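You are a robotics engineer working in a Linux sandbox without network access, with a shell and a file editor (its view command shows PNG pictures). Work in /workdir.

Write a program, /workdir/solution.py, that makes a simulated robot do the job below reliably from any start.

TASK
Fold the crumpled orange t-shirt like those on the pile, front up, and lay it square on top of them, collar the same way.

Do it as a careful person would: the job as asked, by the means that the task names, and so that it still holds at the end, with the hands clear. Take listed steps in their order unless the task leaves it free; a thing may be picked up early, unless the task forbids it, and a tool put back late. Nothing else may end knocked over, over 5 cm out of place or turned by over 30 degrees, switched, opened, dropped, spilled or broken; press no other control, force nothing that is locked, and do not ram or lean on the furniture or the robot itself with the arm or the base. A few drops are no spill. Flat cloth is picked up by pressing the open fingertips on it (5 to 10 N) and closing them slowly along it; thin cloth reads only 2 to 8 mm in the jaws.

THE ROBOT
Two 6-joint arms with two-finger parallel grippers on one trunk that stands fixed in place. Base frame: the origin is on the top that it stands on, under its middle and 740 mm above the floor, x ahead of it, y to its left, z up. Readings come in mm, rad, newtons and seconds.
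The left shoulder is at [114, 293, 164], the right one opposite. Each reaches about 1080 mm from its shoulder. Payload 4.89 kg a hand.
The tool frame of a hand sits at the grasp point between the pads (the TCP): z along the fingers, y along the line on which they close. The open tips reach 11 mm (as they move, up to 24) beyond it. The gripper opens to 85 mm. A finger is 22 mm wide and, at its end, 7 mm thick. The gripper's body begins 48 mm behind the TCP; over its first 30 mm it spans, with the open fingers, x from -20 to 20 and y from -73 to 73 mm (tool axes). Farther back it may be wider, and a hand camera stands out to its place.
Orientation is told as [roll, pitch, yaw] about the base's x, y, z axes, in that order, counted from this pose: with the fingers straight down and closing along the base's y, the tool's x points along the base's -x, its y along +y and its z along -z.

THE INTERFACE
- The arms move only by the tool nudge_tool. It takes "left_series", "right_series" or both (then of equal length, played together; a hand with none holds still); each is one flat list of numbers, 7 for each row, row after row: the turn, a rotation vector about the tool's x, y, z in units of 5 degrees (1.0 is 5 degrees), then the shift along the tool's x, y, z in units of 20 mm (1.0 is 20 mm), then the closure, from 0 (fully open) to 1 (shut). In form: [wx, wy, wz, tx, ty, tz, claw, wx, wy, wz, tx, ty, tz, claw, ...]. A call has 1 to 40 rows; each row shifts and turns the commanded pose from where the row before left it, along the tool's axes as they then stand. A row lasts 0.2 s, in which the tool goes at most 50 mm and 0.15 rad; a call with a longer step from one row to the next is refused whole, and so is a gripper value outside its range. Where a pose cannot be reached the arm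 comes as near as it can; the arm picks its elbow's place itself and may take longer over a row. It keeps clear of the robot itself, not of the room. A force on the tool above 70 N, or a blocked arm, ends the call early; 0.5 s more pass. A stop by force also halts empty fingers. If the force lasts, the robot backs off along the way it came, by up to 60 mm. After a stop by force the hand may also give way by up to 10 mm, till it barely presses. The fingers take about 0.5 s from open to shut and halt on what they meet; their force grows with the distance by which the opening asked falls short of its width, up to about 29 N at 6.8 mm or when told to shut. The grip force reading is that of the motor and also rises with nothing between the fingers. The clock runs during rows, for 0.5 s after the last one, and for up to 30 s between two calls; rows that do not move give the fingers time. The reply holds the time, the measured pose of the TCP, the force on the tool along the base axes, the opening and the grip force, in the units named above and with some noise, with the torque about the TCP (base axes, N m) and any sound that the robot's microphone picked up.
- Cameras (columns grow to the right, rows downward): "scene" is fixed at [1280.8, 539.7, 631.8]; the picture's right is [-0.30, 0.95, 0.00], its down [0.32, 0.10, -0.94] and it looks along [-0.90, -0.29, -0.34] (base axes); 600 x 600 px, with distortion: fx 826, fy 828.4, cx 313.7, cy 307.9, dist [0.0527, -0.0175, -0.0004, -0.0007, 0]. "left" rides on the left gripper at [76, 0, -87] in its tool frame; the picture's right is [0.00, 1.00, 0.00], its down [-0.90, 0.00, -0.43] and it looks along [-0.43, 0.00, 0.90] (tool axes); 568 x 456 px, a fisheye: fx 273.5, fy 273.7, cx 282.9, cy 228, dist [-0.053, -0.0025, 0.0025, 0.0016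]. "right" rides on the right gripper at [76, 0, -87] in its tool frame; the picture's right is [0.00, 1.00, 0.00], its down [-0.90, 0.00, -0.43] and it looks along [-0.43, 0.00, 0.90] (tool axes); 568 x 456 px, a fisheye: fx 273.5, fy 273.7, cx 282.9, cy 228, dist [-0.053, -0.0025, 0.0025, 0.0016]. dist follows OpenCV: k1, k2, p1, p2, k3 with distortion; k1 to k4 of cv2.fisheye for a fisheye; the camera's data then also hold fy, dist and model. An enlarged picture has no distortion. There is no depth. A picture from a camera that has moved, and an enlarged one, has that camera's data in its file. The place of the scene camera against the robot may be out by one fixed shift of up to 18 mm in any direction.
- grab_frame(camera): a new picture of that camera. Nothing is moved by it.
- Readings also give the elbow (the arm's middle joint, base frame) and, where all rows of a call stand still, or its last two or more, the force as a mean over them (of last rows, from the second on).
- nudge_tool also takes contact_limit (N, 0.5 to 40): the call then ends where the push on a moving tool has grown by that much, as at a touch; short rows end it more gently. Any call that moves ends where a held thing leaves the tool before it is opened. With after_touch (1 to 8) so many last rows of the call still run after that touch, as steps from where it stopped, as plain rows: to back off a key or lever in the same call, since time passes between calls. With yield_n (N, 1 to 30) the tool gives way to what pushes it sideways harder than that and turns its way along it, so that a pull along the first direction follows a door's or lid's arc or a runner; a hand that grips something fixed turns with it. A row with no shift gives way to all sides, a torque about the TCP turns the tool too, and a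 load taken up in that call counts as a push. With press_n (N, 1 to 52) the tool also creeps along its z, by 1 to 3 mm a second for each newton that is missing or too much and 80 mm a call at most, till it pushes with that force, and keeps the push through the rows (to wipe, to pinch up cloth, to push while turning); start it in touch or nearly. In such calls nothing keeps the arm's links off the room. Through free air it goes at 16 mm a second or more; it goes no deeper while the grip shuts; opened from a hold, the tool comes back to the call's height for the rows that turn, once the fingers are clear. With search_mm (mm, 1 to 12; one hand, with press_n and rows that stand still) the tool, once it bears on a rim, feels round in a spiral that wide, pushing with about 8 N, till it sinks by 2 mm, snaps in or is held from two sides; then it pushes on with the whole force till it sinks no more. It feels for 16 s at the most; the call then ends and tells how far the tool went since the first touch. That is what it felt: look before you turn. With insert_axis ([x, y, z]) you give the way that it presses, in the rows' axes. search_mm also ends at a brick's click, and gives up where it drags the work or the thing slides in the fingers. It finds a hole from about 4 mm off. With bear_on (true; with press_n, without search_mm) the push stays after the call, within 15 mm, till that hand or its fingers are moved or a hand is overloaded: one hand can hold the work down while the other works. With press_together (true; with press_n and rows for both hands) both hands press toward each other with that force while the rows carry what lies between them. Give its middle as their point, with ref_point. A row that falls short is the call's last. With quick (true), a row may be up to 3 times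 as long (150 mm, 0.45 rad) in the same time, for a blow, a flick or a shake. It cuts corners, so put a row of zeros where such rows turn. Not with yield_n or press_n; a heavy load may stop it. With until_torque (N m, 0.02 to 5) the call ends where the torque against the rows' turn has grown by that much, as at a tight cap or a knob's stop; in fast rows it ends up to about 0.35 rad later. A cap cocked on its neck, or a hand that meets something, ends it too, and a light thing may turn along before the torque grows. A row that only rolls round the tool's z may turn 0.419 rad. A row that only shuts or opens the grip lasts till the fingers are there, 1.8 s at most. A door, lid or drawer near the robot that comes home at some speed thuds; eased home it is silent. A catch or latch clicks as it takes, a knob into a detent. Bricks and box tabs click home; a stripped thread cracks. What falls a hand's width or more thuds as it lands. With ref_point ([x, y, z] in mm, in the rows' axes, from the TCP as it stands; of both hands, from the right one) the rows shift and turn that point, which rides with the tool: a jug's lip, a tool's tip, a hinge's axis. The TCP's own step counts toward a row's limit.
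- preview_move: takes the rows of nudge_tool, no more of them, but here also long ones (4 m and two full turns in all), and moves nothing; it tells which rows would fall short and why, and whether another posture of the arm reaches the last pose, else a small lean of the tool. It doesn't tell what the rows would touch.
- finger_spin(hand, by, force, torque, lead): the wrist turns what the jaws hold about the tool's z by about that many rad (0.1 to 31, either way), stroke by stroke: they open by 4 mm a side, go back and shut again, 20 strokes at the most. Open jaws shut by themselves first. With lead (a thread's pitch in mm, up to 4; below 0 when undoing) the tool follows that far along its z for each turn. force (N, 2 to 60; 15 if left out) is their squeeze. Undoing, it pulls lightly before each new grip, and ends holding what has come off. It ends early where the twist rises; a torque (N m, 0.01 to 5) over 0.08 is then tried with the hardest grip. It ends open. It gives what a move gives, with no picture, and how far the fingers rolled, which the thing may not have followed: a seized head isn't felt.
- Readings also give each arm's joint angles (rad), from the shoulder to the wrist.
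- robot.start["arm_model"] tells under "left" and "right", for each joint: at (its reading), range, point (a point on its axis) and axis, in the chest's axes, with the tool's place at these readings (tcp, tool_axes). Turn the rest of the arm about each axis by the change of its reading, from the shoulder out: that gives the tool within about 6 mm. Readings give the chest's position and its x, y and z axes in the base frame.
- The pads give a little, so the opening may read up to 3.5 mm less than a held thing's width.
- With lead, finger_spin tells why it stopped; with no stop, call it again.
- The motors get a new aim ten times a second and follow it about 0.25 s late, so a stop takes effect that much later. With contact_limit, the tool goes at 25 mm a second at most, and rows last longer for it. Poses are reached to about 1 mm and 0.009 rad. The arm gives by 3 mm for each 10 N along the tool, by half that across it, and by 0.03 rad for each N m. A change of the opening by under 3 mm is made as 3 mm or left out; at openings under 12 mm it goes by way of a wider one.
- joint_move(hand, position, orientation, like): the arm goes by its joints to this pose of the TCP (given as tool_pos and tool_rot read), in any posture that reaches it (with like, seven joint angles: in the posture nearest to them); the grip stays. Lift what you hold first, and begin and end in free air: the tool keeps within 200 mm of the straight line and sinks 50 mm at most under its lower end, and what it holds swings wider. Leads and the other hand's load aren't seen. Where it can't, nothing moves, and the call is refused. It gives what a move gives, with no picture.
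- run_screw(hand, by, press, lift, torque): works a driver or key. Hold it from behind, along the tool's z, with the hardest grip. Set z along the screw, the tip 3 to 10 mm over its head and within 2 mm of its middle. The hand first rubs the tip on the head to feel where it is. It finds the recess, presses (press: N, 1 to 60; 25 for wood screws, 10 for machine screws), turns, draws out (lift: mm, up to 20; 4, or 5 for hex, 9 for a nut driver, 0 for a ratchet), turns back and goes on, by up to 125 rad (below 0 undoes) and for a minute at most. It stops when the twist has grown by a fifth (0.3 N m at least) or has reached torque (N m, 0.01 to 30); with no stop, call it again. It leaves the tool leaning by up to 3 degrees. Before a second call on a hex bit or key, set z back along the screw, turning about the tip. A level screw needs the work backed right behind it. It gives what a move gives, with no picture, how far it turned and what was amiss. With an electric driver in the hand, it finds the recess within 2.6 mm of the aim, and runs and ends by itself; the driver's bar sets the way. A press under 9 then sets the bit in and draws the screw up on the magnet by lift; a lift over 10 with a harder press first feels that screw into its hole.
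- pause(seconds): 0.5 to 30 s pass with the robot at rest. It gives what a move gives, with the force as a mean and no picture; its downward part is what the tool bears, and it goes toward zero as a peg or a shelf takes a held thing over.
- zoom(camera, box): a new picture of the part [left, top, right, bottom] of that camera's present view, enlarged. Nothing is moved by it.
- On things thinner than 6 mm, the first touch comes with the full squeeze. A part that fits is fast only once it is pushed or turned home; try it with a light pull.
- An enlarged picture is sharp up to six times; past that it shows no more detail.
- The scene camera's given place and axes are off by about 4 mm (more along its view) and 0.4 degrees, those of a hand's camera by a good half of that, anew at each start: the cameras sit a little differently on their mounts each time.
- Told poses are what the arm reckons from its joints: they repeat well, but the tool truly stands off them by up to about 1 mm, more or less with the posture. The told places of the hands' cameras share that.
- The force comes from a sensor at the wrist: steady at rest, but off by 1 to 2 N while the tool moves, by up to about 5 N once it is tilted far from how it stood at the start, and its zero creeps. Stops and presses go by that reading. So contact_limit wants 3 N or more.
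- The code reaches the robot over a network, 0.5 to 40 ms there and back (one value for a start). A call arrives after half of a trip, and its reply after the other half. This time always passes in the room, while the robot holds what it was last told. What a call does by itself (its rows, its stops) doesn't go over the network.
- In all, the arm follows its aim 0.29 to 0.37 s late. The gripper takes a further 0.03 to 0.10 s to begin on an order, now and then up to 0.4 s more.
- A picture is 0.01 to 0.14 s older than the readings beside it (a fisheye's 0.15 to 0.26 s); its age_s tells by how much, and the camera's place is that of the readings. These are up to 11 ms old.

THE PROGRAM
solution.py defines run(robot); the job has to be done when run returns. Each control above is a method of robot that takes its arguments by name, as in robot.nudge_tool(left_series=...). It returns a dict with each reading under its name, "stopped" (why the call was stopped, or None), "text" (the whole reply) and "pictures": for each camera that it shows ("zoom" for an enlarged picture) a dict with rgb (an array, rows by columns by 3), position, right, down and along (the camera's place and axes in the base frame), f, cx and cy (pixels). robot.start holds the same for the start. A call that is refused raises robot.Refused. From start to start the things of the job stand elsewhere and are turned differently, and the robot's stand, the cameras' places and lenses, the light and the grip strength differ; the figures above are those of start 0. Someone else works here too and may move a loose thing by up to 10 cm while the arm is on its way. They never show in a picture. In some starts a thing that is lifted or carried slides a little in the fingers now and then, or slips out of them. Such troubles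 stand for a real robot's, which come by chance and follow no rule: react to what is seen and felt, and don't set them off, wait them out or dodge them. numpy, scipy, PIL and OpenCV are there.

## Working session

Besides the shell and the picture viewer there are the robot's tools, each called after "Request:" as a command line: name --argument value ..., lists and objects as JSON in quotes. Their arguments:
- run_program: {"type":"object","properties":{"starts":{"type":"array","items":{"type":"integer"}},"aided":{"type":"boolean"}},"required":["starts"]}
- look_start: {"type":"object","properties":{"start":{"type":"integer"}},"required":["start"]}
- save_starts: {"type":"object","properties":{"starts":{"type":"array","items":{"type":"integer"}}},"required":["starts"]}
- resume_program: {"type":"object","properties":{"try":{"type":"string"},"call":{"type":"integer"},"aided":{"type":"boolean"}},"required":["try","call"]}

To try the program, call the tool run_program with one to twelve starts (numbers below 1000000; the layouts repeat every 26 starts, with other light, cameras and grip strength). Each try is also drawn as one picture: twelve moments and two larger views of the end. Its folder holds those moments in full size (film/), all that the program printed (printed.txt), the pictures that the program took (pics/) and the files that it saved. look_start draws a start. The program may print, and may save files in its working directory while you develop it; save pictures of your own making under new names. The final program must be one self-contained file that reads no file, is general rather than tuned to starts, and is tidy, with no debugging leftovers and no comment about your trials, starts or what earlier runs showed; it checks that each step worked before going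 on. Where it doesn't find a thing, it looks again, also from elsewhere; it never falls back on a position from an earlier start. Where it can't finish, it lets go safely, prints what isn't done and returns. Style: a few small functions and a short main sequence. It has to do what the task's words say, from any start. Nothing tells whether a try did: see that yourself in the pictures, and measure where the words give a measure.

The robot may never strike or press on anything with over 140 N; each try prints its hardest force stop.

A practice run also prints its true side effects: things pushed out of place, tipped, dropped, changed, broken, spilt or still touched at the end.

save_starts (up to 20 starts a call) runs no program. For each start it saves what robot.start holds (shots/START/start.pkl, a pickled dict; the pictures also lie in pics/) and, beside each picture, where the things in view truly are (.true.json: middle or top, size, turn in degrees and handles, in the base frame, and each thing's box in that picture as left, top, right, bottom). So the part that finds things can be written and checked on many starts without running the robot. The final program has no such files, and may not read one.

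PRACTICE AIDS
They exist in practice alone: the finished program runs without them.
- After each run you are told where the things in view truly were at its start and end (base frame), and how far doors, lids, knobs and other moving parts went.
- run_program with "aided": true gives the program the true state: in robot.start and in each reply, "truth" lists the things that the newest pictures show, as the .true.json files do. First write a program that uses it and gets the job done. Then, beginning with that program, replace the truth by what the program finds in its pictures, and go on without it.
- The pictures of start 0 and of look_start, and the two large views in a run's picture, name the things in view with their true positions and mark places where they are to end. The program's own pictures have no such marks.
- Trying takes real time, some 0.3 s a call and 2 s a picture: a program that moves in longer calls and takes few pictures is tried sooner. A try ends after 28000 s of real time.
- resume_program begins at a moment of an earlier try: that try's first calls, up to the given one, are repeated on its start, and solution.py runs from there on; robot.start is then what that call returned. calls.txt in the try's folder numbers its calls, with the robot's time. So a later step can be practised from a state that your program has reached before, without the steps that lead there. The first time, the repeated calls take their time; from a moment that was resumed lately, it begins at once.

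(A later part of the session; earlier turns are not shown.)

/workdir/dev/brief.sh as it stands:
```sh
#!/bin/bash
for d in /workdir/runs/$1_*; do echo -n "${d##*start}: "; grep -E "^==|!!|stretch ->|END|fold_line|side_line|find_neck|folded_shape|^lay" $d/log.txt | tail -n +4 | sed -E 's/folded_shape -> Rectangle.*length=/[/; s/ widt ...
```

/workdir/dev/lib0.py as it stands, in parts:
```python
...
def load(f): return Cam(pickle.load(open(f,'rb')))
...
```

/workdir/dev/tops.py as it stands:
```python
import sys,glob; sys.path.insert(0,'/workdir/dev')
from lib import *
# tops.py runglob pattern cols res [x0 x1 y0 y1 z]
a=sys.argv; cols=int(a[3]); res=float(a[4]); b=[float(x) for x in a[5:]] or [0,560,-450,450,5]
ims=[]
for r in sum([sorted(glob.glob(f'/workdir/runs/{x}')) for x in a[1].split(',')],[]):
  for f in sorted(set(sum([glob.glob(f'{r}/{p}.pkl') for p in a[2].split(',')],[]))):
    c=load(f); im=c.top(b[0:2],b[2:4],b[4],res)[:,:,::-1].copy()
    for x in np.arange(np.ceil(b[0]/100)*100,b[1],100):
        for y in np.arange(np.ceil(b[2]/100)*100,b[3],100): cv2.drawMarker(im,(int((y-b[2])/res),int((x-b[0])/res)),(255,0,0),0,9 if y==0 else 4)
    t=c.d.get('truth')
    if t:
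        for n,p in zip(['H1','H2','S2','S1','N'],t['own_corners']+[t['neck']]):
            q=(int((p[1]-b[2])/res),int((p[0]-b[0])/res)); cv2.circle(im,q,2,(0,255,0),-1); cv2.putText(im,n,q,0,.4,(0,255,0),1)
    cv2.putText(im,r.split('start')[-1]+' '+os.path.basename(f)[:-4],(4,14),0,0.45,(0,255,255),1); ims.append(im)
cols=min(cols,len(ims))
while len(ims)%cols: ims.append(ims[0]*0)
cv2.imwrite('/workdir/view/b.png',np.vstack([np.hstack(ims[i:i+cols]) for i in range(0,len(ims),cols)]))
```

```bash
cd /workdir && python - <<'E'
import pickle,glob
for s in (1013,9,8,17,19):
    print('==',s)
    last=None
    for f in sorted(glob.glob(f'runs/023_start{s}/p*.pkl')):
        d=pickle.load(open(f,'rb'))
        t=[x for x in (d['things'] or []) if 'pile' in x['name'] or 'fold' in x['name']]
        r=[{k:v for k,v in x.items() if k not in('box','boxes')} for x in t]
        if r and r!=last: print(f[-30:],r); last=r
    print({k:v for k,v in d['truth'].items()} if d['truth'] else None)
E
cat runs/023_start11/printed.txt | tail -5; tail -3 runs/023_start11/calls.txt | cut -c1-300; cat dev/lib.py | head -70
```

```text
== 1013
t1013/p22_zoom_lay_on_pile.pkl [{'name': 'folded orange t-shirt', 'centre': [330.0, 728.0, 29.0], 'size': [286.0, 372.0, 20.0], 'yaw': 92.0, 'tilt': 0, 'foot_top_z': [20.0, 39.0]}, {'name': 'folded orange t-shirt', 'centre': [316.0, 722.0, 9.0], 'size': [286.0, 372.0, 20.0], 'yaw': 90.0, 'tilt': 0, 'foot_top_z': [-4.0, 22.0]}]
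013/p23_left_pull_straight.pkl [{'name': 'folded orange t-shirt', 'centre': [239.0, 718.0, 29.0], 'size': [286.0, 372.0, 20.0], 'yaw': 94.0, 'tilt': 0, 'foot_top_z': [20.0, 39.0]}]
013/p24_zoom_pull_straight.pkl [{'name': 'folded orange t-shirt', 'centre': [239.0, 718.0, 29.0], 'size': [286.0, 372.0, 20.0], 'yaw': 94.0, 'tilt': 0, 'foot_top_z': [20.0, 39.0]}, {'name': 'folded orange t-shirt', 'centre': [230.0, 709.0, 9.0], 'size': [286.0, 372.0, 20.0], 'yaw': 92.0, 'tilt': 0, 'foot_top_z': [-4.0, 22.0]}]
start1013/p30_left_inspect.pkl [{'name': 'folded orange t-shirt', 'centre': [239.0, 718.0, 29.0], 'size': [286.0, 372.0, 20.0], 'yaw': 94.0, 'tilt': 0, 'foot_top_z': [20.0, 39.0]}]
start1013/p31_left_inspect.pkl [{'name': 'folded orange t-shirt', 'centre': [239.0, 718.0, 29.0], 'size': [286.0, 372.0, 20.0], 'yaw': 94.0, 'tilt': 0, 'foot_top_z': [20.0, 39.0]}, {'name': 'folded orange t-shirt', 'centre': [230.0, 709.0, 9.0], 'size': [286.0, 372.0, 20.0], 'yaw': 92.0, 'tilt': 0, 'foot_top_z': [-4.0, 22.0]}]
{'name': 'orange t-shirt', 'centre': [265.0, 722.0, 51.0], 'corners': [[419.0, 585.0, 52.0], [414.0, 867.0, 55.0], [98.0, 836.0, 64.0], [122.0, 561.0, 56.0]], 'top_z': 76.0, 'own_corners': [[126.0, 619.0, 49.0], [131.0, 778.0, 48.0], [201.0, 666.0, 48.0], [203.0, 762.0, 54.0]], 'lies_open': 0.29, 'neck': [92.0, 706.0, 41.0]}
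== 9
023_start9/p04_left_survey.pkl [{'name': 'folded orange t-shirt', 'centre': [262.0, 674.0, 29.0], 'size': [286.0, 372.0, 20.0], 'yaw': 91.0, 'tilt': 0, 'foot_top_z': [20.0, 39.0]}]
tart9/p22_zoom_lay_on_pile.pkl [{'name': 'folded orange t-shirt', 'centre': [299.0, 676.0, 29.0], 'size': [286.0, 372.0, 20.0], 'yaw': 91.0, 'tilt': 0, 'foot_top_z': [20.0, 39.0]}, {'name': 'folded orange t-shirt', 'centre': [275.0, 672.0, 9.0], 'size': [286.0, 372.0, 20.0], 'yaw': 89.0, 'tilt': 0, 'foot_top_z': [-4.0, 22.0]}]
rt9/p23_left_pull_straight.pkl [{'name': 'folded orange t-shirt', 'centre': [285.0, 674.0, 29.0], 'size': [286.0, 372.0, 20.0], 'yaw': 92.0, 'tilt': 0, 'foot_top_z': [20.0, 39.0]}]
rt9/p24_zoom_pull_straight.pkl [{'name': 'folded orange t-shirt', 'centre': [285.0, 674.0, 29.0], 'size': [286.0, 372.0, 20.0], 'yaw': 92.0, 'tilt': 0, 'foot_top_z': [20.0, 39.0]}, {'name': 'folded orange t-shirt', 'centre': [270.0, 671.0, 9.0], 'size': [286.0, 372.0, 20.0], 'yaw': 89.0, 'tilt': 0, 'foot_top_z': [-4.0, 22.0]}]
23_start9/p30_left_inspect.pkl [{'name': 'folded orange t-shirt', 'centre': [285.0, 674.0, 29.0], 'size': [286.0, 372.0, 20.0], 'yaw': 92.0, 'tilt': 0, 'foot_top_z': [20.0, 39.0]}]
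23_start9/p31_left_inspect.pkl [{'name': 'folded orange t-shirt', 'centre': [285.0, 674.0, 29.0], 'size': [286.0, 372.0, 20.0], 'yaw': 92.0, 'tilt': 0, 'foot_top_z': [20.0, 39.0]}, {'name': 'folded orange t-shirt', 'centre': [270.0, 671.0, 9.0], 'size': [286.0, 372.0, 20.0], 'yaw': 89.0, 'tilt': 0, 'foot_top_z': [-4.0, 22.0]}]
{'name': 'orange t-shirt', 'centre': [299.0, 664.0, 51.0], 'corners': [[450.0, 514.0, 42.0], [453.0, 814.0, 47.0], [136.0, 800.0, 50.0], [139.0, 506.0, 32.0]], 'top_z': 71.0, 'own_corners': [[180.0, 590.0, 49.0], [213.0, 736.0, 56.0], [222.0, 620.0, 44.0], [244.0, 700.0, 56.0]], 'lies_open': 0.31, 'neck': [110.0, 649.0, 41.0]}
== 8
tart8/p26_zoom_lay_on_pile.pkl [{'name': 'folded orange t-shirt', 'centre': [331.0, 729.0, 29.0], 'size': [286.0, 372.0, 20.0], 'yaw': 92.0, 'tilt': 0, 'foot_top_z': [20.0, 39.0]}, {'name': 'folded orange t-shirt', 'centre': [317.0, 722.0, 9.0], 'size': [286.0, 372.0, 20.0], 'yaw': 90.0, 'tilt': 0, 'foot_top_z': [-4.0, 22.0]}]
rt8/p27_left_pull_straight.pkl [{'name': 'folded orange t-shirt', 'centre': [234.0, 723.0, 29.0], 'size': [286.0, 372.0, 20.0], 'yaw': 93.0, 'tilt': 0, 'foot_top_z': [20.0, 39.0]}]
rt8/p28_zoom_pull_straight.pkl [{'name': 'folded orange t-shirt', 'centre': [234.0, 723.0, 29.0], 'size': [286.0, 372.0, 20.0], 'yaw': 93.0, 'tilt': 0, 'foot_top_z': [20.0, 39.0]}, {'name': 'folded orange t-shirt', 'centre': [227.0, 715.0, 9.0], 'size': [286.0, 372.0, 20.0], 'yaw': 91.0, 'tilt': 0, 'foot_top_z': [-4.0, 22.0]}]
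23_start8/p34_left_inspect.pkl [{'name': 'folded orange t-shirt', 'centre': [234.0, 723.0, 29.0], 'size': [286.0, 372.0, 20.0], 'yaw': 93.0, 'tilt': 0, 'foot_top_z': [20.0, 39.0]}]
23_start8/p35_left_inspect.pkl [{'name': 'folded orange t-shirt', 'centre': [234.0, 723.0, 29.0], 'size': [286.0, 372.0, 20.0], 'yaw': 93.0, 'tilt': 0, 'foot_top_z': [20.0, 39.0]}, {'name': 'folded orange t-shirt', 'centre': [227.0, 715.0, 9.0], 'size': [286.0, 372.0, 20.0], 'yaw': 91.0, 'tilt': 0, 'foot_top_z': [-4.0, 22.0]}]
{'name': 'orange t-shirt', 'centre': [268.0, 731.0, 54.0], 'corners': [[422.0, 589.0, 59.0], [402.0, 870.0, 46.0], [82.0, 842.0, 53.0], [97.0, 567.0, 42.0]], 'top_z': 81.0, 'own_corners': [[230.0, 834.0, 47.0], [136.0, 783.0, 50.0], [218.0, 699.0, 40.0], [256.0, 697.0, 62.0]], 'lies_open': 0.3, 'neck': [74.0, 701.0, 41.0]}
== 17
23_start17/p04_left_survey.pkl [{'name': 'folded orange t-shirt', 'centre': [261.0, 674.0, 29.0], 'size': [286.0, 372.0, 20.0], 'yaw': 91.0, 'tilt': 0, 'foot_top_z': [20.0, 39.0]}]
{'name': 'orange t-shirt', 'centre': [271.0, -32.0, 12.0], 'corners': [[408.0, -211.0, 8.0], [403.0, 121.0, 20.0], [133.0, 120.0, 15.0], [133.0, -202.0, 5.0]], 'top_z': 42.0, 'own_corners': [[337.0, -141.0, 2.0], [214.0, -119.0, 1.0], [321.0, -98.0, 7.0], [217.0, -100.0, 20.0]], 'lies_open': 0.29, 'neck': [268.0, -216.0, 2.0]}
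== 19
{'name': 'orange t-shirt', 'centre': [277.0, -40.0, 2.0], 'corners': [[383.0, -235.0, -21.0], [399.0, 111.0, 4.0], [139.0, 112.0, 21.0], [143.0, -240.0, 8.0]], 'top_z': 38.0, 'own_corners': [[349.0, -106.0, -136.0], [246.0, -165.0, 5.0], [353.0, -122.0, 8.0], [236.0, -92.0, 14.0]], 'lies_open': 0.29, 'neck': [271.0, -247.0, 2.0]}
Starting again: a move was stopped: stopped in row 10 (left hand): the force on the tool passed its limit at 70 N (the readings are from after the stop); the commanded pose is now the measured one
47 79.5 s nudge_tool
48 81.9 s nudge_tool
49 84.5 s nudge_tool
from core import *
import core, time, pickle, os
from lib0 import Cam, load
np.set_printoptions(suppress=True,precision=2,linewidth=160)
R0=FINGERS_DOWN
def ori(r=0,p=0,y=0): return Rot.from_euler('xyz',[r,p,y],degrees=True).as_matrix()@R0
def tilt(R,toward,deg): return turn(np.cross(-EZ,at(toward,0)),deg)@R
def tip_reach(w): return 24-57.15*(1-np.sqrt(1-((w/2-5)/57.15)**2))
def claw_for(w): return 1-w/85
def start_no():
    import re; return int(re.findall(r'start(\d+)',os.getcwd())[0])
def outward(h,p):
    d=at(p,0)*mirror(h)-at(SHOULDER,0); a=np.arctan2(d[1],d[0])-np.arcsin(min(1,134/norm(d)))
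    return vec(np.cos(a),np.sin(a),0)*mirror(h)
def lean(h,p,t,spin=0):
    u=outward(h,p); return tilt(turn(EZ,spin*SIDE[h])@tool_axes(-EZ,-u),u,t)
def worst(h,p,R):
    m=margins(h,joints_for(h,p,R)); m={k:np.nan_to_num(v,nan=-999).min() for k,v in m.items()}; k=min(m,key=m.get); return k,round(m[k])
def log(*a):
    with open('log.txt','a') as f: print(*a,file=f)
class Rig:
    def __init__(s,robot):
        s.r=robot; s.st=robot.start; s.n=0
        if 'left_tool_pos' not in s.st: s.st=robot.pause(seconds=0.5)
        s.claw={h:(1. if s.st[h+'_width']<25 and s.st[h+'_grasp_force']>5 else float(np.clip(1-s.st[h+'_width']/85,0,1))) for h in HANDS}
        s.t0=time.time()
    def pos(s,h): return np.array(s.st[h+'_tool_pos'],float)
    def rot(s,h): return Rot.from_euler('xyz',s.st[h+'_tool_rot']).as_matrix()@R0
    def q(s,h): return joints_for(h,s.pos(h),s.rot(h))[0]
    def force(s,h): return np.array(s.st[h+'_contact_force'],float)
    def width(s,h): return s.st[h+'_width']
    def truth(s,d=None):
        for t in (d or s.st).get('truth',[]):
            if t['name']=='orange t-shirt': return t
    def own(s): return np.array(s.truth()['own_corners']+[s.truth()['neck']])
    def log(s,tag,hands=HANDS):
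        extra=[l for l in s.st['text'].split('\n') if not l.startswith(('time','left_','right_','chest','left joints allow','right joints allow','stop','hardest'))]
        log(f"{tag} t={s.st['time']} r={time.time()-s.t0:.0f}",*[f"{h[0].upper()}{s.pos(h).round().astype(int)} F{s.force(h)} w{s.width(h)}" for h in hands],(s.st['stopped'] or '')[:90],*extra)
    def play(s,paths,guard=0,**kw):
        n=len(next(iter(paths.values()))); Q={h:s.q(h) for h in HANDS}
        for h,path in paths.items():
            P,R=np.array([x[0] for x in path]),np.array([x[1] for x in path]); Q[h]=joints_for(h,P,R); c=clearance(h,Q[h])
            if c.min()<min(guard,clearance(h,s.q(h))[0]-3): i=c.argmin(); raise Setback(f'guard {h} {worst(h,P[i],R[i])} row {i}/{n} {P[i]}')
        if clearance_between(Q['left'],Q['right']).min()<0: log('  WARN cross',clearance_between(Q['left'],Q['right']).min())
        for i in range(0,n,40):
            a={}; big=False
            for h,path in paths.items():
                p0,Ra=s.pos(h),s.rot(h); rows=[]
                for p,R,c in path[i:i+40]:
                    w=Rot.from_matrix(Ra.T@R).as_rotvec(); big|=bool(norm(w)>.148 or norm(p-p0)>49.5)
                    rows+=[*np.degrees(w)/5,*(Ra.T@(p-p0)/20),c]; p0,Ra=p,R; s.claw[h]=c
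                a[h+'_series']=[float(x) for x in rows]
            if big: a['quick']=True
            s.st=s.r.nudge_tool(**a,**kw); s.log(f'mv{min(40,n-i)}',list(paths))
            if s.st['stopped']: break
    def move(s,*legs,step=48,spin=.25,hold=0,**kw):
        """legs: dicts hand -> (p,R,claw), None keeps; 'free': hands that go by their joints"""
        hands=[h for h in HANDS if any(h in l for l in legs)]
        cur={h:(s.pos(h),s.rot(h),s.claw[h]) for h in hands}; paths={h:[] for h in hands}
        for leg in legs:
            goal={}; n=leg.get('rows',1); f={}
            for h in hands:
                g=(list(leg.get(h,()))+[None]*3)[:3]; g=[c if x is None else x for x,c in zip(g,cur[h])]; g[0]=np.array(g[0],float); goal[h]=g
                def way(t,h=h,a=cur[h],b=g):
                    if h in leg.get('free',()):
                        qa,qb=joints_for(h,*a[:2]),joints_for(h,*b[:2])
                        if np.isnan(qb).any(): raise Setback(f'unreachable {h} {b[0]}')
                        P,R=skeleton(h,qa+(qb-qa)*t[:,None]); return P[:,-1],R
                    return a[0]+(b[0]-a[0])*t[:,None],a[1]@Rot.from_rotvec(Rot.from_matrix(a[1].T@b[1]).as_rotvec()*t[:,None]).as_matrix()
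                f[h]=way; P,R=way(np.linspace(0,1,11)); R=Rot.from_matrix(R)
```

```bash
cd /workdir && python dev/tops.py '023_start1013,023_start9' 'p18*,p19*,p23*,p31*' 4 1.0 0 540 470 920 35
```

```text
(no output)
```

View /workdir/view/b.png

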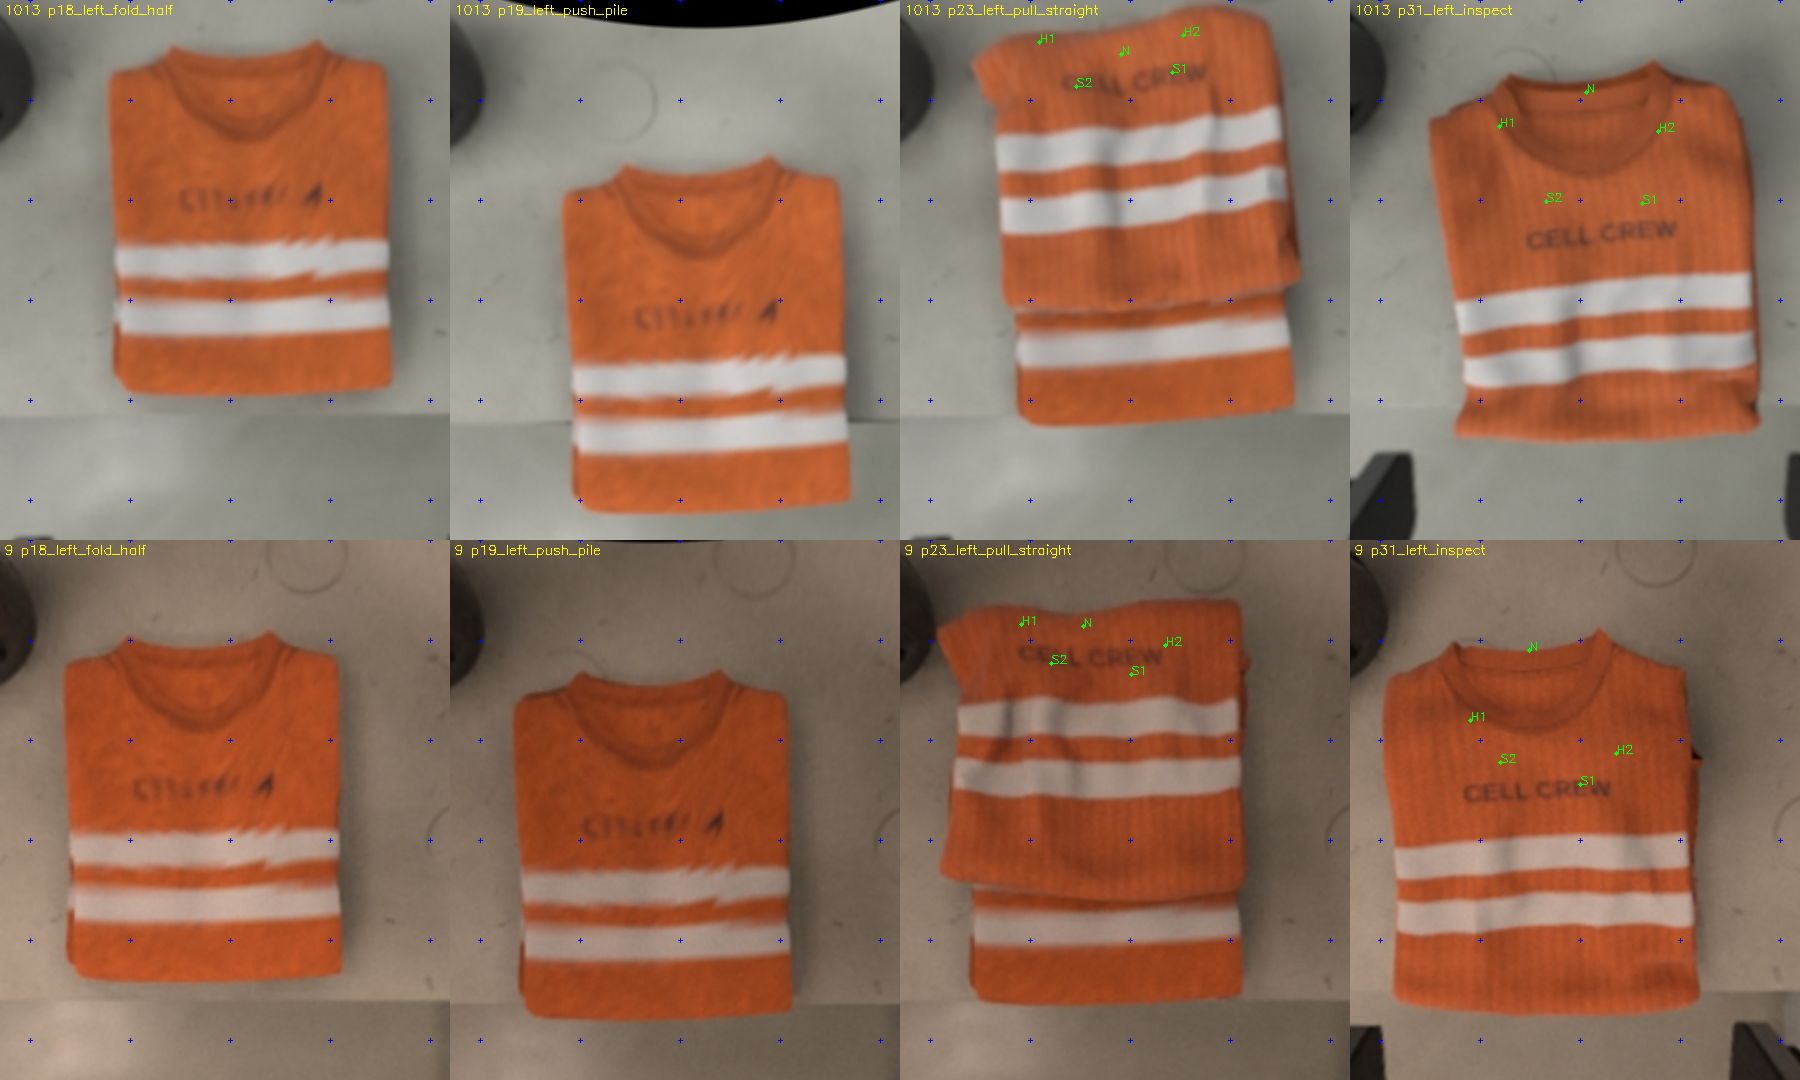

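```bash
cd /workdir && grep -h '!!' runs/023_start17/log.txt runs/023_start19/log.txt | cut -c1-500; cat dev/fake.py; bash dev/brief.sh 023 700
```

```text
  !! an arm has no room for a move ('left', 'table', 35, '13/14', array([159.7, 769.9,  83.1]), array([-1.1,  0.4,  2.1,  1.6,  2.6, -2.2])) ('right', 'joint', 24, '0/14', array([336.8, 540.4, 266.9]), array([1.1, 1. , 0.9, 3.1, 1.1, 3. ])) ('between', np.float64(-2.9225478055393808))
  !! an arm fell short
  !! an arm has no room for a move ('left', 'table', 35, '14/15', array([150.2, 762.5,  83.1]), array([-1.1,  0.4,  2.1,  1.6,  2.6, -2.2])) ('right', 'mast', 4, '14/15', array([146.7, 587.1,  83.1]), array([1.1, 1.5, 0.2, 2.3, 0.4, 2.1])) ('between', np.float64(-9.934956066216671))
"""kinematic stand-in with crude pictures, for checking that the program's moves pass the guards"""
import sys,os,pickle,json,importlib; sys.path.insert(0,'/workdir/dev'); sys.path.insert(0,'/workdir')
import numpy as np, cv2
from scipy.spatial.transform import Rotation as Rot
from lib0 import Cam,unit,vec,R0
HANDS=('left','right'); norm=np.linalg.norm
def edge_of(k):
    k%=26; return 685 if k in(11,23) else 315 if k==4 else 365 if k==19 else 410 if k in(0,6,8,12,14,15,18,22,25) else 465
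HALF=np.array([(0,19),(30,17),(55,10),(77,0),(90,15),(211,58),(370,170),(285,290),(237,280),(237,672)],float); SH=np.vstack([HALF,HALF[:0:-1]*[-1,1]])
def rect(u,a,b): return np.array([(-u,a),(u,a),(u,b),(-u,b)],float)
def stripes(u): return [rect(u,217,249),rect(u,271,304)]
class Fake:
    Refused=ValueError
    def __init__(s,k,S):
        j=k if os.path.exists(f'/workdir/shots/{k}') else k%26
        s.start=pickle.load(open(f'/workdir/shots/{j}/start.pkl','rb')); s.heap=json.load(open(f'/workdir/shots/{j}/pics/000_scene.true.json'))['things'][0]
        s.st=dict(s.start); s.st['text']=''; s.S=S; s.E=edge_of(k); s.Y=724 if k%26 in(0,6,8,12,14,15,18,22,25,1) else 674; s.Y=-654 if s.E>600 else s.Y; s.px=133 if s.E>600 else s.E-201; s.laid=False; s.rays={}; s.last=None; s.stage=None; s.lays=0; s.opened=0; s.collar='right'; s.rng=np.random.default_rng(k); s.off=s.rng.uniform([50,-35,675],[110,35,752])
    def pose(s,h): return np.array(s.st[h+'_tool_pos']),Rot.from_euler('xyz',s.st[h+'_tool_rot']).as_matrix()@R0
    def sync(s):
        if s.stage!=s.S._spy.stage: s.stage=s.S._spy.stage; s.opened=0; s.lays+=s.stage=='lay_open'; s.laid|=s.stage=='lay_on_pile'
    def nudge_tool(s,**a):
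        s.sync(); st=s.st=dict(s.st); hs=[h for h in HANDS if h+'_series' in a]; rows={h:np.reshape(a[h+'_series'],(-1,7)) for h in hs}; n=len(rows[hs[0]]); assert n<=40
        lim=(150,.45) if a.get('quick') else (50,.15)
        for i in range(n):
            if 'contact_limit' in a and len(hs)==2 and norm(s.pose('left')[0]-s.pose('right')[0])>{'spread_diagonal':785}.get(s.stage,630): break
            for h in hs:
                p,R=s.pose(h); r=rows[h][i]
                assert norm(r[3:6])*20<=lim[0] and norm(np.radians(r[:3]*5))<=lim[1] and 0<=r[6]<=1,r
                p=p+R@r[3:6]*20; R=R@Rot.from_rotvec(np.radians(r[:3]*5)).as_matrix()
                if s.stage=='push_pile' and p[2]<40: s.px=max(s.px,p[0]+211) if p[0]<s.px else min(s.px,p[0]-196)
                if s.stage=='pull_straight' and p[2]<80: s.laid=False
                if st[h+'_width']==4 and r[6]<.9: s.opened+=1
                st[h+'_tool_pos']=p; st[h+'_tool_rot']=Rot.from_matrix(R@R0).as_euler('xyz'); st[h+'_width']=round(max(4,85*(1-r[6])),1)
        st['time']=round(st['time']+n*.2+.6,1)
        return st
    def zoom(s,**a): return {'pictures':{'zoom':s.start['pictures']['scene']}}
    def pause(s,seconds): s.st['time']+=seconds; return s.st
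    def shapes(s):
        E=min(s.E,480); out=[]
        def put(poly,st,o,d,z): d=unit(d); A=np.array([[-d[1],d[0]],d]); out.append((poly@A+o,[x@A+o for x in st],z))
        d=vec(1 if s.E<600 else -1,.02); o=vec(s.px,s.Y)-177*d
        put(rect(140,0,355),stripes(141),o,d,33)
        if s.laid: put(rect(140,0,275),[x-[0,80] for x in stripes(141)],o-s.S.K['over']*d,d,50)
        g=s.stage
        inner=s.S.INNER_CREASE+8; sh=105
        if g in('survey','pick_up') and max(s.pose(h)[0][2] for h in HANDS)<800: out.append((np.array(s.heap['corners'])[:,:2],[],5))
        t=1 if s.collar=='left' else -1
        if g=='take_shoulder': put(SH,stripes(145),vec(235,40*t),vec(.91,-.42*t),5)
        if g=='take_side': put(np.maximum(SH,[-20,-99])*[t,1],[np.maximum(x,[30,-99])*[t,1] for x in stripes(150)]*(s.lays>(t>0)),vec(min(E,465)-257,340*t),vec(0,-t),5)
        if g=='take_cross_fold': put(rect(141,0,665),stripes(142),vec(inner+141,t*350),vec(0.01,-t),15)
        elif g=='take_packet': put(np.clip(SH,[-141,0],[141,346]),stripes(142),vec(inner+141,t*(330-sh)),vec(0.01,-t),20)
        return out
    def grab_frame(s,camera):
        s.sync(); d=dict(s.start['pictures'][camera])
        if camera=='scene': return {'pictures':{camera:d}}
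        p,R=s.pose(camera); d.update(position=p+R@vec(76,0,-87),right=R[:,1],down=R@unit([-.9,0,-.43]),along=R@unit([-.43,0,.9]))
        c=Cam(d)
        if camera not in s.rays: s.rays[camera]=c.ray(np.dstack(np.indices(d['rgb'].shape[:2])[::-1]))@c.A.T
        v=s.rays[camera]@c.A; im=np.zeros(v.shape,np.uint8)+150
        def on(z): return (c.p+v*((z-c.p[2])/np.minimum(v[...,2:],-1e-3)))[...,:2]
        if s.E<600: im[on(0)[...,0]<s.E]=180
        for poly,st,z in s.shapes():
            T=np.zeros((2400,2400),np.uint8); cv2.fillPoly(T,[(poly+1200).astype(np.int32)],1)
            for x in st: cv2.fillPoly(T,[(x+1200).astype(np.int32)],2)
            m=cv2.remap(T,np.clip(on(z)+1200,-5,3000).astype(np.float32),None,cv2.INTER_NEAREST); im[m==1]=(220,115,68); im[m==2]=210
        for h in HANDS:
            q=s.pose(h)[0]
            if q[2]>800:
                for t in np.arange(0,400,6.):
                    s.collar=h; z=s.pose(h)[1][:,2]*[1,1,0]; P=q-z*s.off[0]*(1-t/500)+np.cross(z,[0,0,1])*s.off[1]+vec(0,0,t-s.off[2]); cv2.circle(im,tuple(c.project(P).astype(int).tolist()),int((4+min(t*.5,60))*273/norm(P-c.p)),(150,75,45),-1)
        d['rgb']=im; return {'pictures':{camera:d}}
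if __name__=='__main__':
    import solution
    for k in sys.argv[1:]:
        importlib.reload(solution)
        d=f'/tmp/f_start{k}'; os.system(f'rm -rf {d}; mkdir -p {d}'); os.chdir(d); r=Fake(int(k),solution); solution.run(r)
        L=open('log.txt').read().split('\n'); print(k,r.E,r.stage,L[-2],*[l for l in L if '!!' in l or ('Error' in l)][:3])
1: spread_di; 797.9;lay_yoke;take_shou; (([256., -68.]), (-144), (5.3)); 632.3;lay_open;take_side; fold_line; 636.3;fold_side;take_cros; [677.3,276.6);fold_half; [352.0,280.0);draw_pile;push_pile; [353.0,282.1);take_pack; [346.7,290.7);lay_on_pi;withdraw;push_pile;pull_stra;END 183.4;

1006: spread_di; 800.6;lay_yoke;take_shou; (([242., -78.]), (-148), (4.8)); 635.4;lay_open;take_side; fold_line; 635.3;fold_side;take_cros; [654.4,274.0);fold_half; [349.8,280.1);draw_pile;push_pile; [348.2,280.6);take_pack; [344.9,283.3);lay_on_pi; !! an arm has no room for a move ('left', 'back', 30, '12/32', array(;END 130.0;

1008: spread_di; 793.6;lay_yoke;take_shou; (([216., -92.]), (-152), (2.6)); 636.8;lay_open;take_side; fold_line; 642.7;fold_side;take_cros; [670.3,278.2);fold_half; [355.0,283.0);draw_pile;push_pile; [355.7,283.2);take_pack; [360.8,284.6);lay_on_pi;withdraw;push_pile;pull_stra;END 179.0;

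1013: spread_di; 800.1;lay_yoke;take_shou; (([240., -70.]), (-146), (2.2)); 628.6;lay_open;take_side; fold_line; 639.3;fold_side;take_cros; [676.6,276.6);fold_half; [353.4,282.1);draw_pile;push_pile; [355.8,282.3);take_pack; [342.2,292.0);lay_on_pi;withdraw;push_pile;pull_stra;withdraw;inspect;END 174.5;

11: spread_di; 675.2; 825.9;lay_yoke;take_shou; (([284., 4.]), (156), (1.2)); !! a move was stopped: stopped in row 10 (left hand): the force on th;END 84.5;

12: spread_di; 803.7;lay_yoke;take_shou; (([242., -70.]), (-148), (5.1)); 635.1;lay_open;take_side; fold_line; 641.0;fold_side;take_cros; [665.0,275.8);fold_half; [353.9,281.9);draw_pile;push_pile; [354.5,280.7);take_pack; [353.0,294.4);lay_on_pi; !! a place is out of reach;END 133.4;

17: spread_di; 808.8;lay_yoke;take_shou; (([216., -96.]), (-148), (1.6)); 627.1;lay_open;take_side; fold_line; 646.4;fold_side;take_cros; [668.8,274.3);fold_half; [354.6,281.5);draw_pile;push_pile; [356.8,280.8);take_pack; [352.0,288.0);lay_on_pi; !! an arm has no room for a move ('left', 'table', 35, '13/14', array;END 137.2;

19: spread_di; 763.4;lay_yoke; !! an arm fell short;spread_di; 777.3;lay_yoke;take_shou; (([218., -94.]), (-150), (3.5)); 607.7;lay_open;take_side; fold_line; 655.6;fold_side;take_cros; [644.1,261.0);fold_half; [351.4,280.2);draw_pile;push_pile; [366.4,280.0);take_pack; [372.5,278.2);lay_on_pi; !! an arm has no room for a move ('left', 'table', 35, '14/15', array;END 161.1;

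26: spread_di; 796.0;lay_yoke;take_shou; (([216., -70.]), (-152), (2.9)); 625.0;lay_open;take_side; fold_line; 643.3;fold_side;take_cros; [670.0,284.0);fold_half; [357.0,283.5);draw_pile;push_pile; [356.0,282.5);take_pack; [368.0,298.0);lay_on_pi; !! a place is out of reach;END 130.1;

7: spread_di; 816.3;lay_yoke;take_shou; (([230., -82.]), (-150), (5.2)); 654.2;lay_open;take_side; fold_line; 641.0;fold_side;take_cros; [680.5,268.1);fold_half; [353.6,281.0);draw_pile;push_pile; [352.5,280.6);take_pack; [353.2,286.3); !! the cloth is not where it should lie;END 126.0;

8: spread_di; 797.5;lay_yoke;take_shou; (([228., -76.]), (-150), (4.2)); 628.1;lay_open;take_side; side_line; 593.4;lay_open;take_side; side_line; 596.8;lay_open;take_side; fold_line; 651.4;fold_side;take_cros; [680.7,268.9);fold_half; [353.7,280.3);draw_pile;push_pile; [351.5,281.0);take_pack; [358.0,288.0);lay_on_pi;withdraw;push_pile;pull_stra;withdraw;inspect;END 216.0;

9: spread_di; 799.9;lay_yoke;take_shou; (([238., -70.]), (-148), (2.0)); 628.2;lay_open;take_side; fold_line; 643.5;fold_side;take_cros; [667.8,271.7);fold_half; [351.3,279.0);draw_pile;push_pile; [349.2,278.2);take_pack; [358.9,294.1);lay_on_pi;withdraw;push_pile;pull_stra;withdraw;inspect;END 177.7;
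```

```bash
cd /workdir && python dev/tops.py '023_*' 'p*take_shoulder' 4 1.6 60 520 -400 400 5 && cp view/b.png view/a.png && python dev/tops.py '023_*' 'p*right_take_packet' 4 1.0 50 500 -290 170 15; grep -B8 -A6 'fell short' runs/023_start19/log.txt | cut -c1-220
```

```text
  #25 mv5 t=30.7 r=486 L[ 208 -151  325] F[-2.6  0.7 -3.8] w85.1 
  #26 mv3 t=32.5 r=513 L[ 208 -150  333] F[-2.3  1.  -4.1] w2.5 
  #27 mv14 t=35.9 r=620 L[298 351 620] F[-0.8 -0.9 -1.4] w2.5 R[ 300 -351  621] F[ 1.   0.7 -0.6] w5.3 
  #28 mv14 t=38.5 r=669 L[299 381 620] F[-1.1 -3.3 -1.3] w2.5 R[ 300 -382  620] F[ 0.3  2.9 -0.6] w5.3 stopped in row 10 (left hand): the force on the tool changed by as much as was asked; the 
  stretch -> 763.4
  spread_diagonal -> right
== lay_yoke
  #29 mv22 t=41.9 r=744 L[229 290 532] F[-1.1 -2.1 -1.9] w2.5 R[ 211 -386  218] F[0.7 1.3 1.2] w5.3  right hand out of reach, approached as far as the arm can: row 14 (row 14: the arm would meet the robot's body; short b
  !! an arm fell short
  #30 mv7 t=43.9 r=807 L[251 306 625] F[-1.2 -1.2 -0.2] w40.0 
  #31 mv5 t=45.7 r=841 L[448 499 418] F[ 0.  -0.4 -0.4] w85.1 
== spread_diagonal
  #32 mv32 t=52.7 r=1013 L[438  29 334] F[-2.7 -0.8 -1.5] w85.1 R[ 293 -167 1020] F[-1.6 -3.  -2.7] w4.8 
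  #33 mv2 t=53.7 r=1033 L[434  28 333] F[-2.5 -1.8 -1.9] w85.1 
  #34 p11 left [[332, -153, 516], [217, -135, 281], [365, -173, 335], [324, -168, 1032], [351, -84, 664]] 1054.0
```

View /workdir/view/a.png

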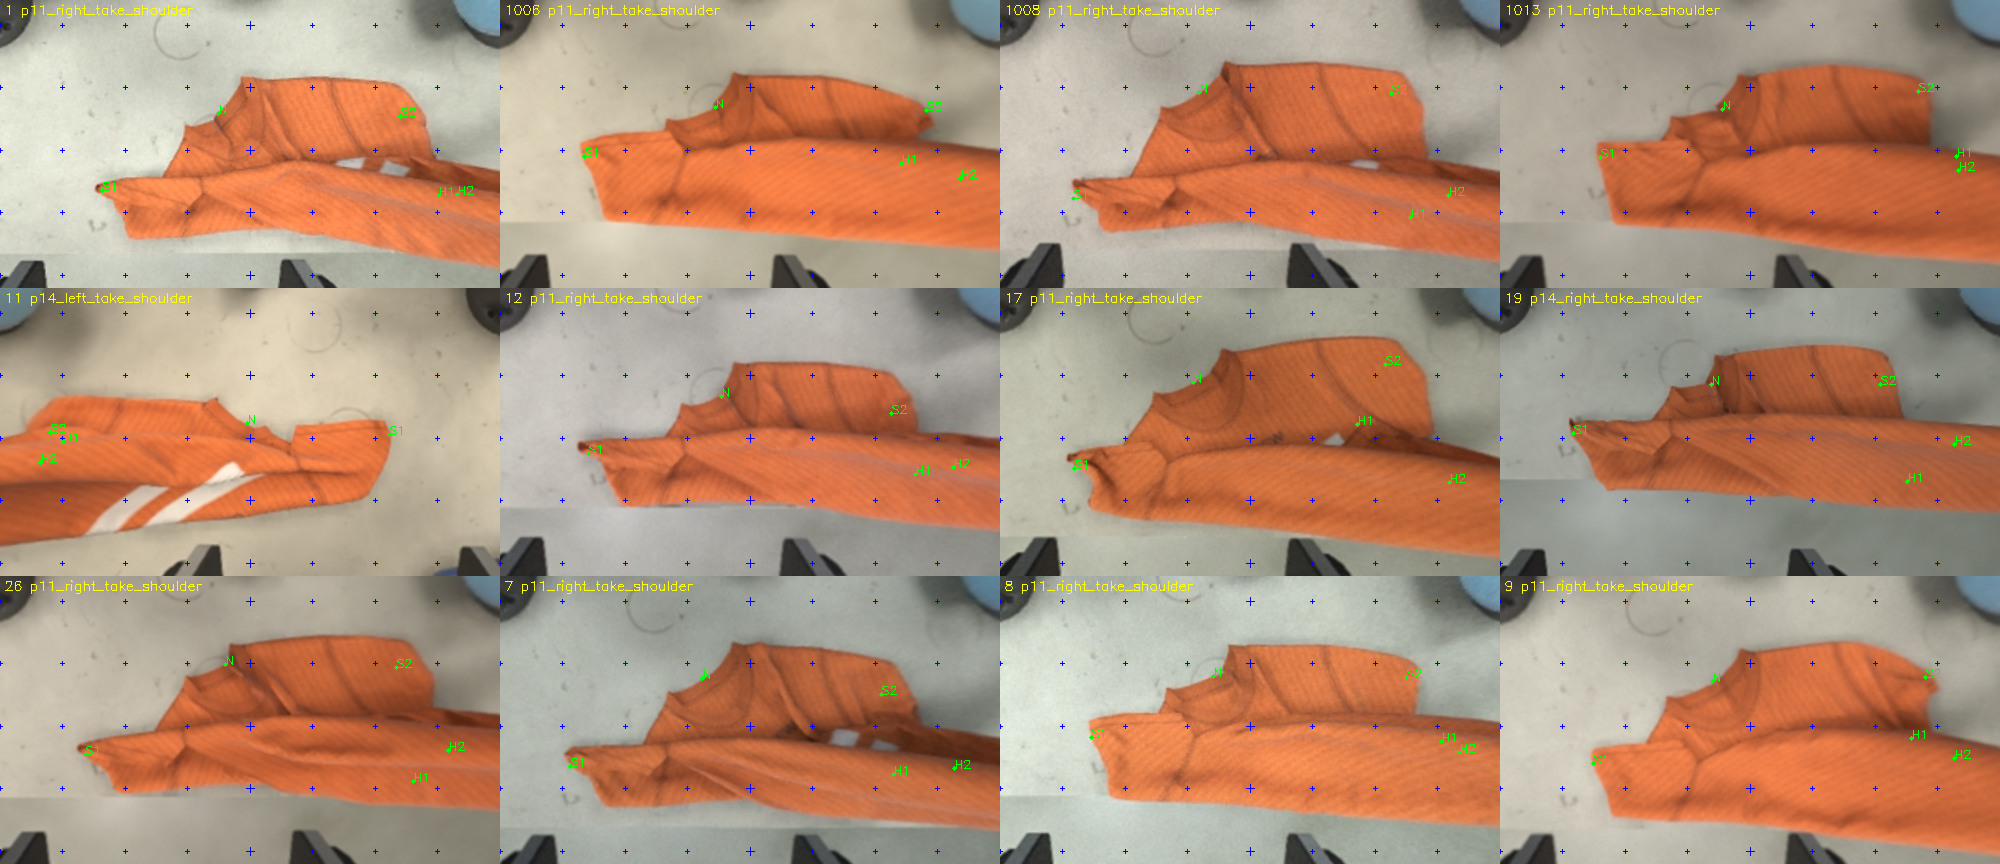

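View /workdir/view/b.png

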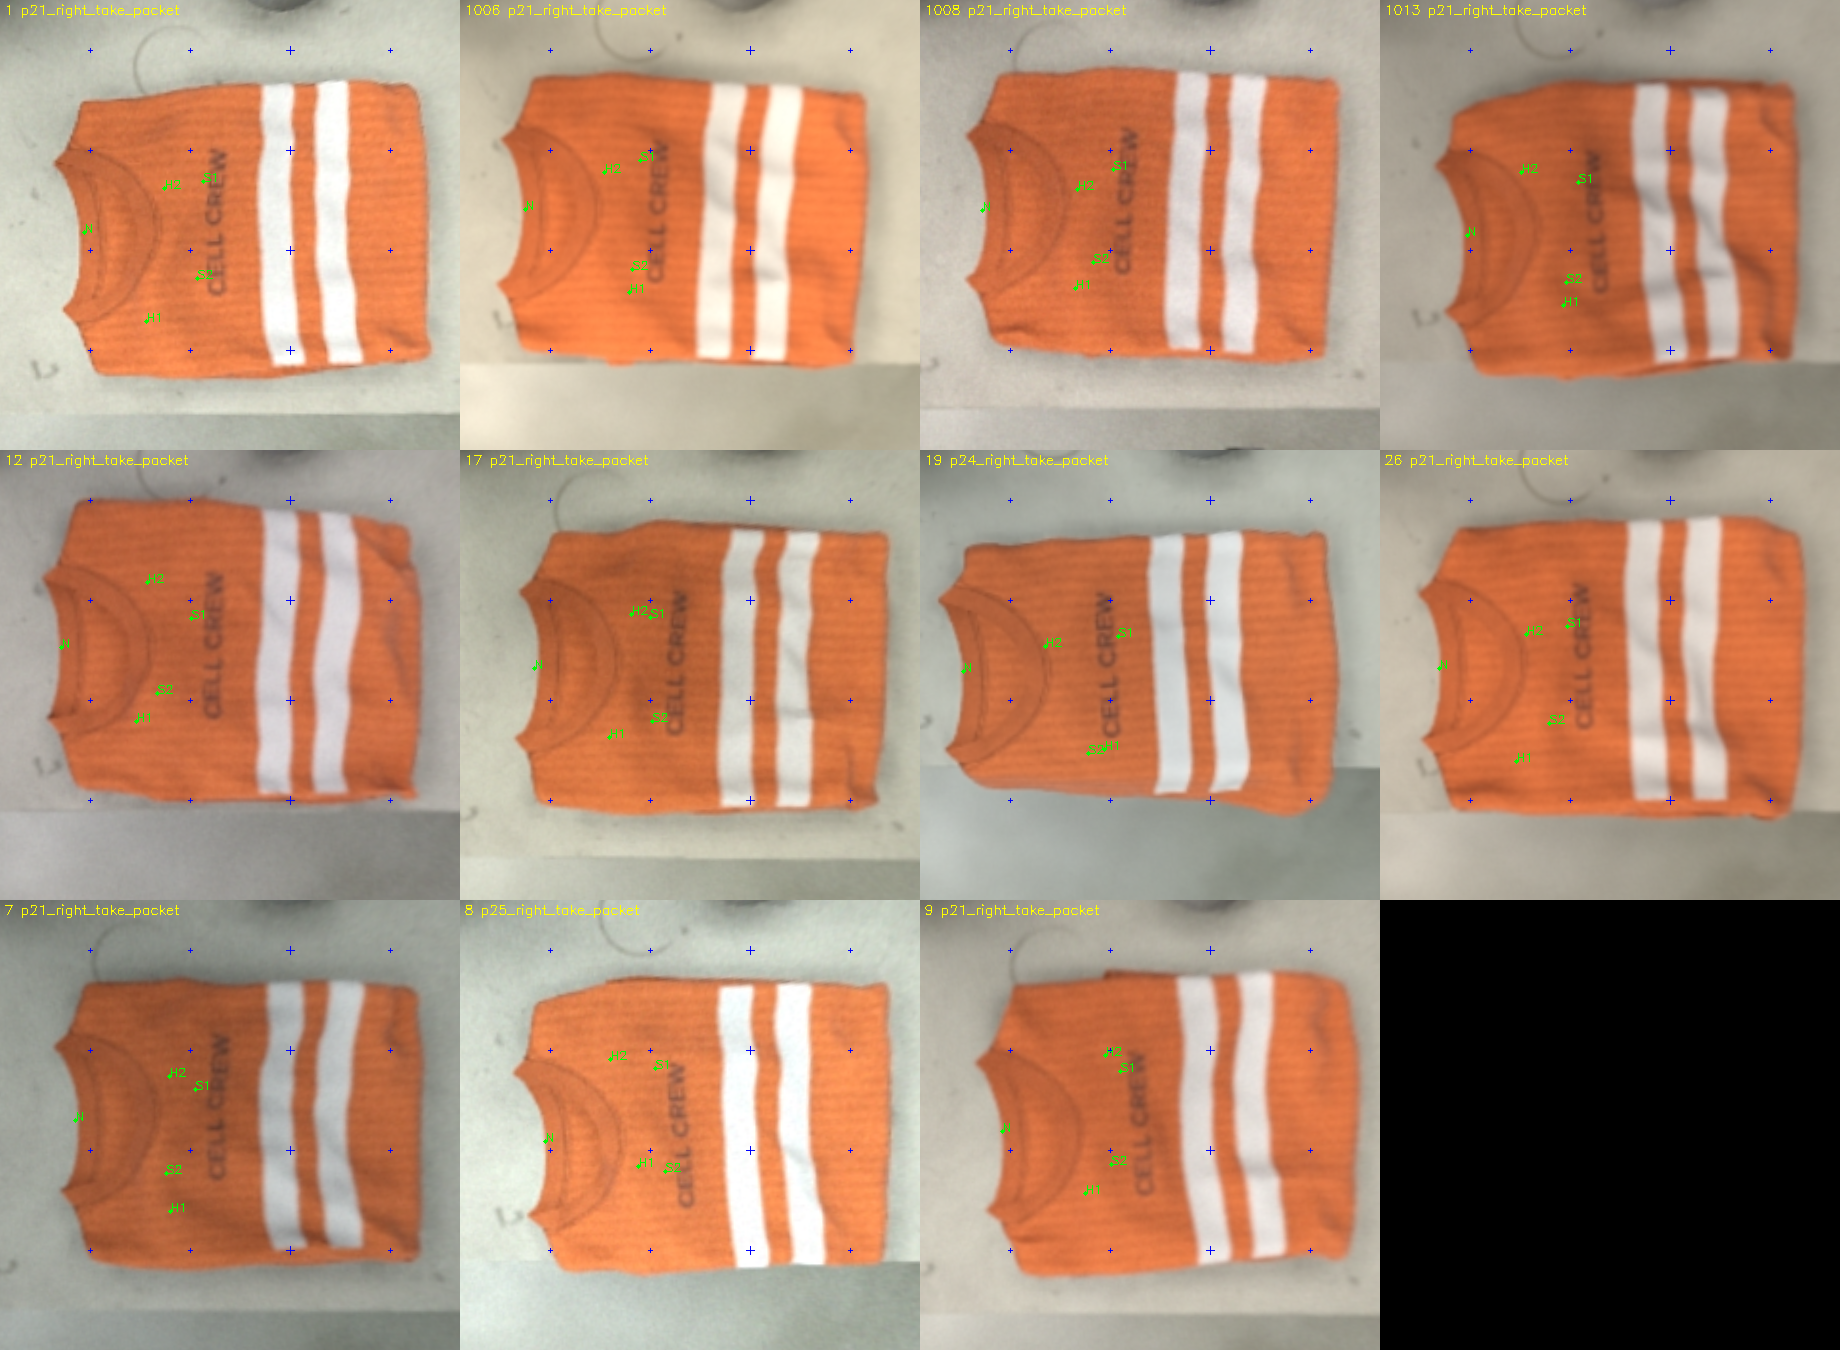

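```bash
cd /workdir && ls runs | tr '\n' ' '; echo; for n in 010 011 012 013 014 015 016 017 018 019 020 021; do d=$(ls -d runs/${n}_* | head -1); echo "--- $d: $(grep -h '^==' $d/log.txt | tr -d '=\n' | cut -c1-260)"; ls $d | grep pkl | tail -8 | tr '\n' ' '; echo; done; ls old
```

```text
003_start11 005_start0 006_start1008 007_start1008 007_start18 007_start26 008_start10 008_start1008 008_start11 008_start18 008_start22 008_start26 009_start10 009_start1003 009_start1008 009_start1010 009_start1015 009_start14 009_start17 009_start18 009_start22 009_start26 009_start27 009_start6 010_start1 010_start10 010_start1005 010_start1006 010_start1008 010_start1013 010_start17 010_start18 010_start20 010_start26 010_start27 010_start8 011_start1 011_start10 011_start1006 011_start1008 011_start1015 011_start11 011_start14 011_start17 011_start18 011_start26 011_start27 011_start8 012_start1015 013_start1015 014_start1015 015_start1015 016_start1015 017_start1 017_start1006 017_start1008 017_start1013 017_start11 017_start17 017_start18 017_start26 017_start27 017_start7 017_start8 017_start9 018_start1 018_start1006 018_start1013 018_start1014 018_start11 018_start12 018_start17 018_start19 018_start27 018_start7 018_start8 018_start9 019_start1 019_start1008 019_start1013 019_start1014 019_start11 019_start17 019_start19 019_start26 019_start27 019_start7 019_start8 019_start9 020_start0 020_start1 020_start6 020_start7 020_start8 021_start0 021_start1 021_start6 022_start1 022_start1006 022_start1008 022_start1013 022_start1014 022_start12 022_start17 022_start26 022_start27 022_start7 022_start8 022_start9 023_start1 023_start1006 023_start1008 023_start1013 023_start11 023_start12 023_start17 023_start19 023_start26 023_start7 023_start8 023_start9 
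--- runs/010_start1:  survey pick_up take_lowest_corner take_shoulder
p04_left_pick_up.pkl p05_right_pick_up.pkl p06_left_take_lowest_corner.pkl p07_left_take_lowest_corner.pkl p08_left_take_lowest_corner.pkl p09_scene_take_shoulder.pkl p10_left_take_shoulder.pkl p11_right_take_shoulder.pkl 
--- runs/011_start1:  survey pick_up take_lowest_corner take_shoulder lay_open lay_open fold_sides fold_half stack
p32_left_stack.pkl p33_right_stack.pkl p34_right_stack.pkl p35_right_stack.pkl p36_right_stack.pkl p37_right_stack.pkl p38_right_stack.pkl p39_left_stack.pkl 
--- runs/012_start1015: 

--- runs/013_start1015: 
p00_left_.pkl p01_right_.pkl p02_scene_.pkl p03_scene_.pkl p04_scene_.pkl p05_scene_.pkl p06_left_.pkl p07_right_.pkl 
--- runs/014_start1015: 
p03_left_.pkl p04_scene_.pkl p05_scene_.pkl p06_scene_.pkl p07_right_.pkl p08_right_.pkl p09_left_.pkl p10_right_.pkl 
--- runs/015_start1015: 
p04_scene_.pkl p05_scene_.pkl p06_scene_.pkl p07_right_.pkl p08_right_.pkl p09_right_.pkl p10_left_.pkl p11_right_.pkl 
--- runs/016_start1015: 
p03_left_.pkl p04_scene_.pkl p05_scene_.pkl p06_scene_.pkl p07_right_.pkl p08_right_.pkl p09_left_.pkl p10_right_.pkl 
--- runs/017_start1:  survey pick_up take_lowest_corner lay_yoke take_shoulder shake_out lay_open
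p11_left_take_shoulder.pkl p12_scene_take_shoulder.pkl p13_scene_take_shoulder.pkl p14_scene_take_shoulder.pkl p15_scene_take_shoulder.pkl p16_right_shake_out.pkl p17_left_lay_open.pkl p18_right_lay_open.pkl 
--- runs/018_start1:  survey first_hold pick_up spread_diagonal lay_yoke take_shoulder first_hold spread_diagonal
p17_scene_spread_diagonal.pkl p18_left_take_shoulder.pkl p19_scene_spread_diagonal.pkl p20_scene_spread_diagonal.pkl p21_left_spread_diagonal.pkl p22_scene_spread_diagonal.pkl p23_scene_spread_diagonal.pkl p24_scene_spread_diagonal.pkl 
--- runs/019_start1:  survey pick_up spread_diagonal lay_yoke take_shoulder lay_open take_side
p19_scene_spread_diagonal.pkl p20_right_take_shoulder.pkl p21_scene_take_shoulder.pkl p22_scene_take_shoulder.pkl p23_scene_take_shoulder.pkl p24_scene_take_shoulder.pkl p25_left_take_side.pkl p26_right_take_side.pkl 
--- runs/020_start0: 

--- runs/021_start0: 
prev.pkl 
src017
src018
src019
src022
src023
```

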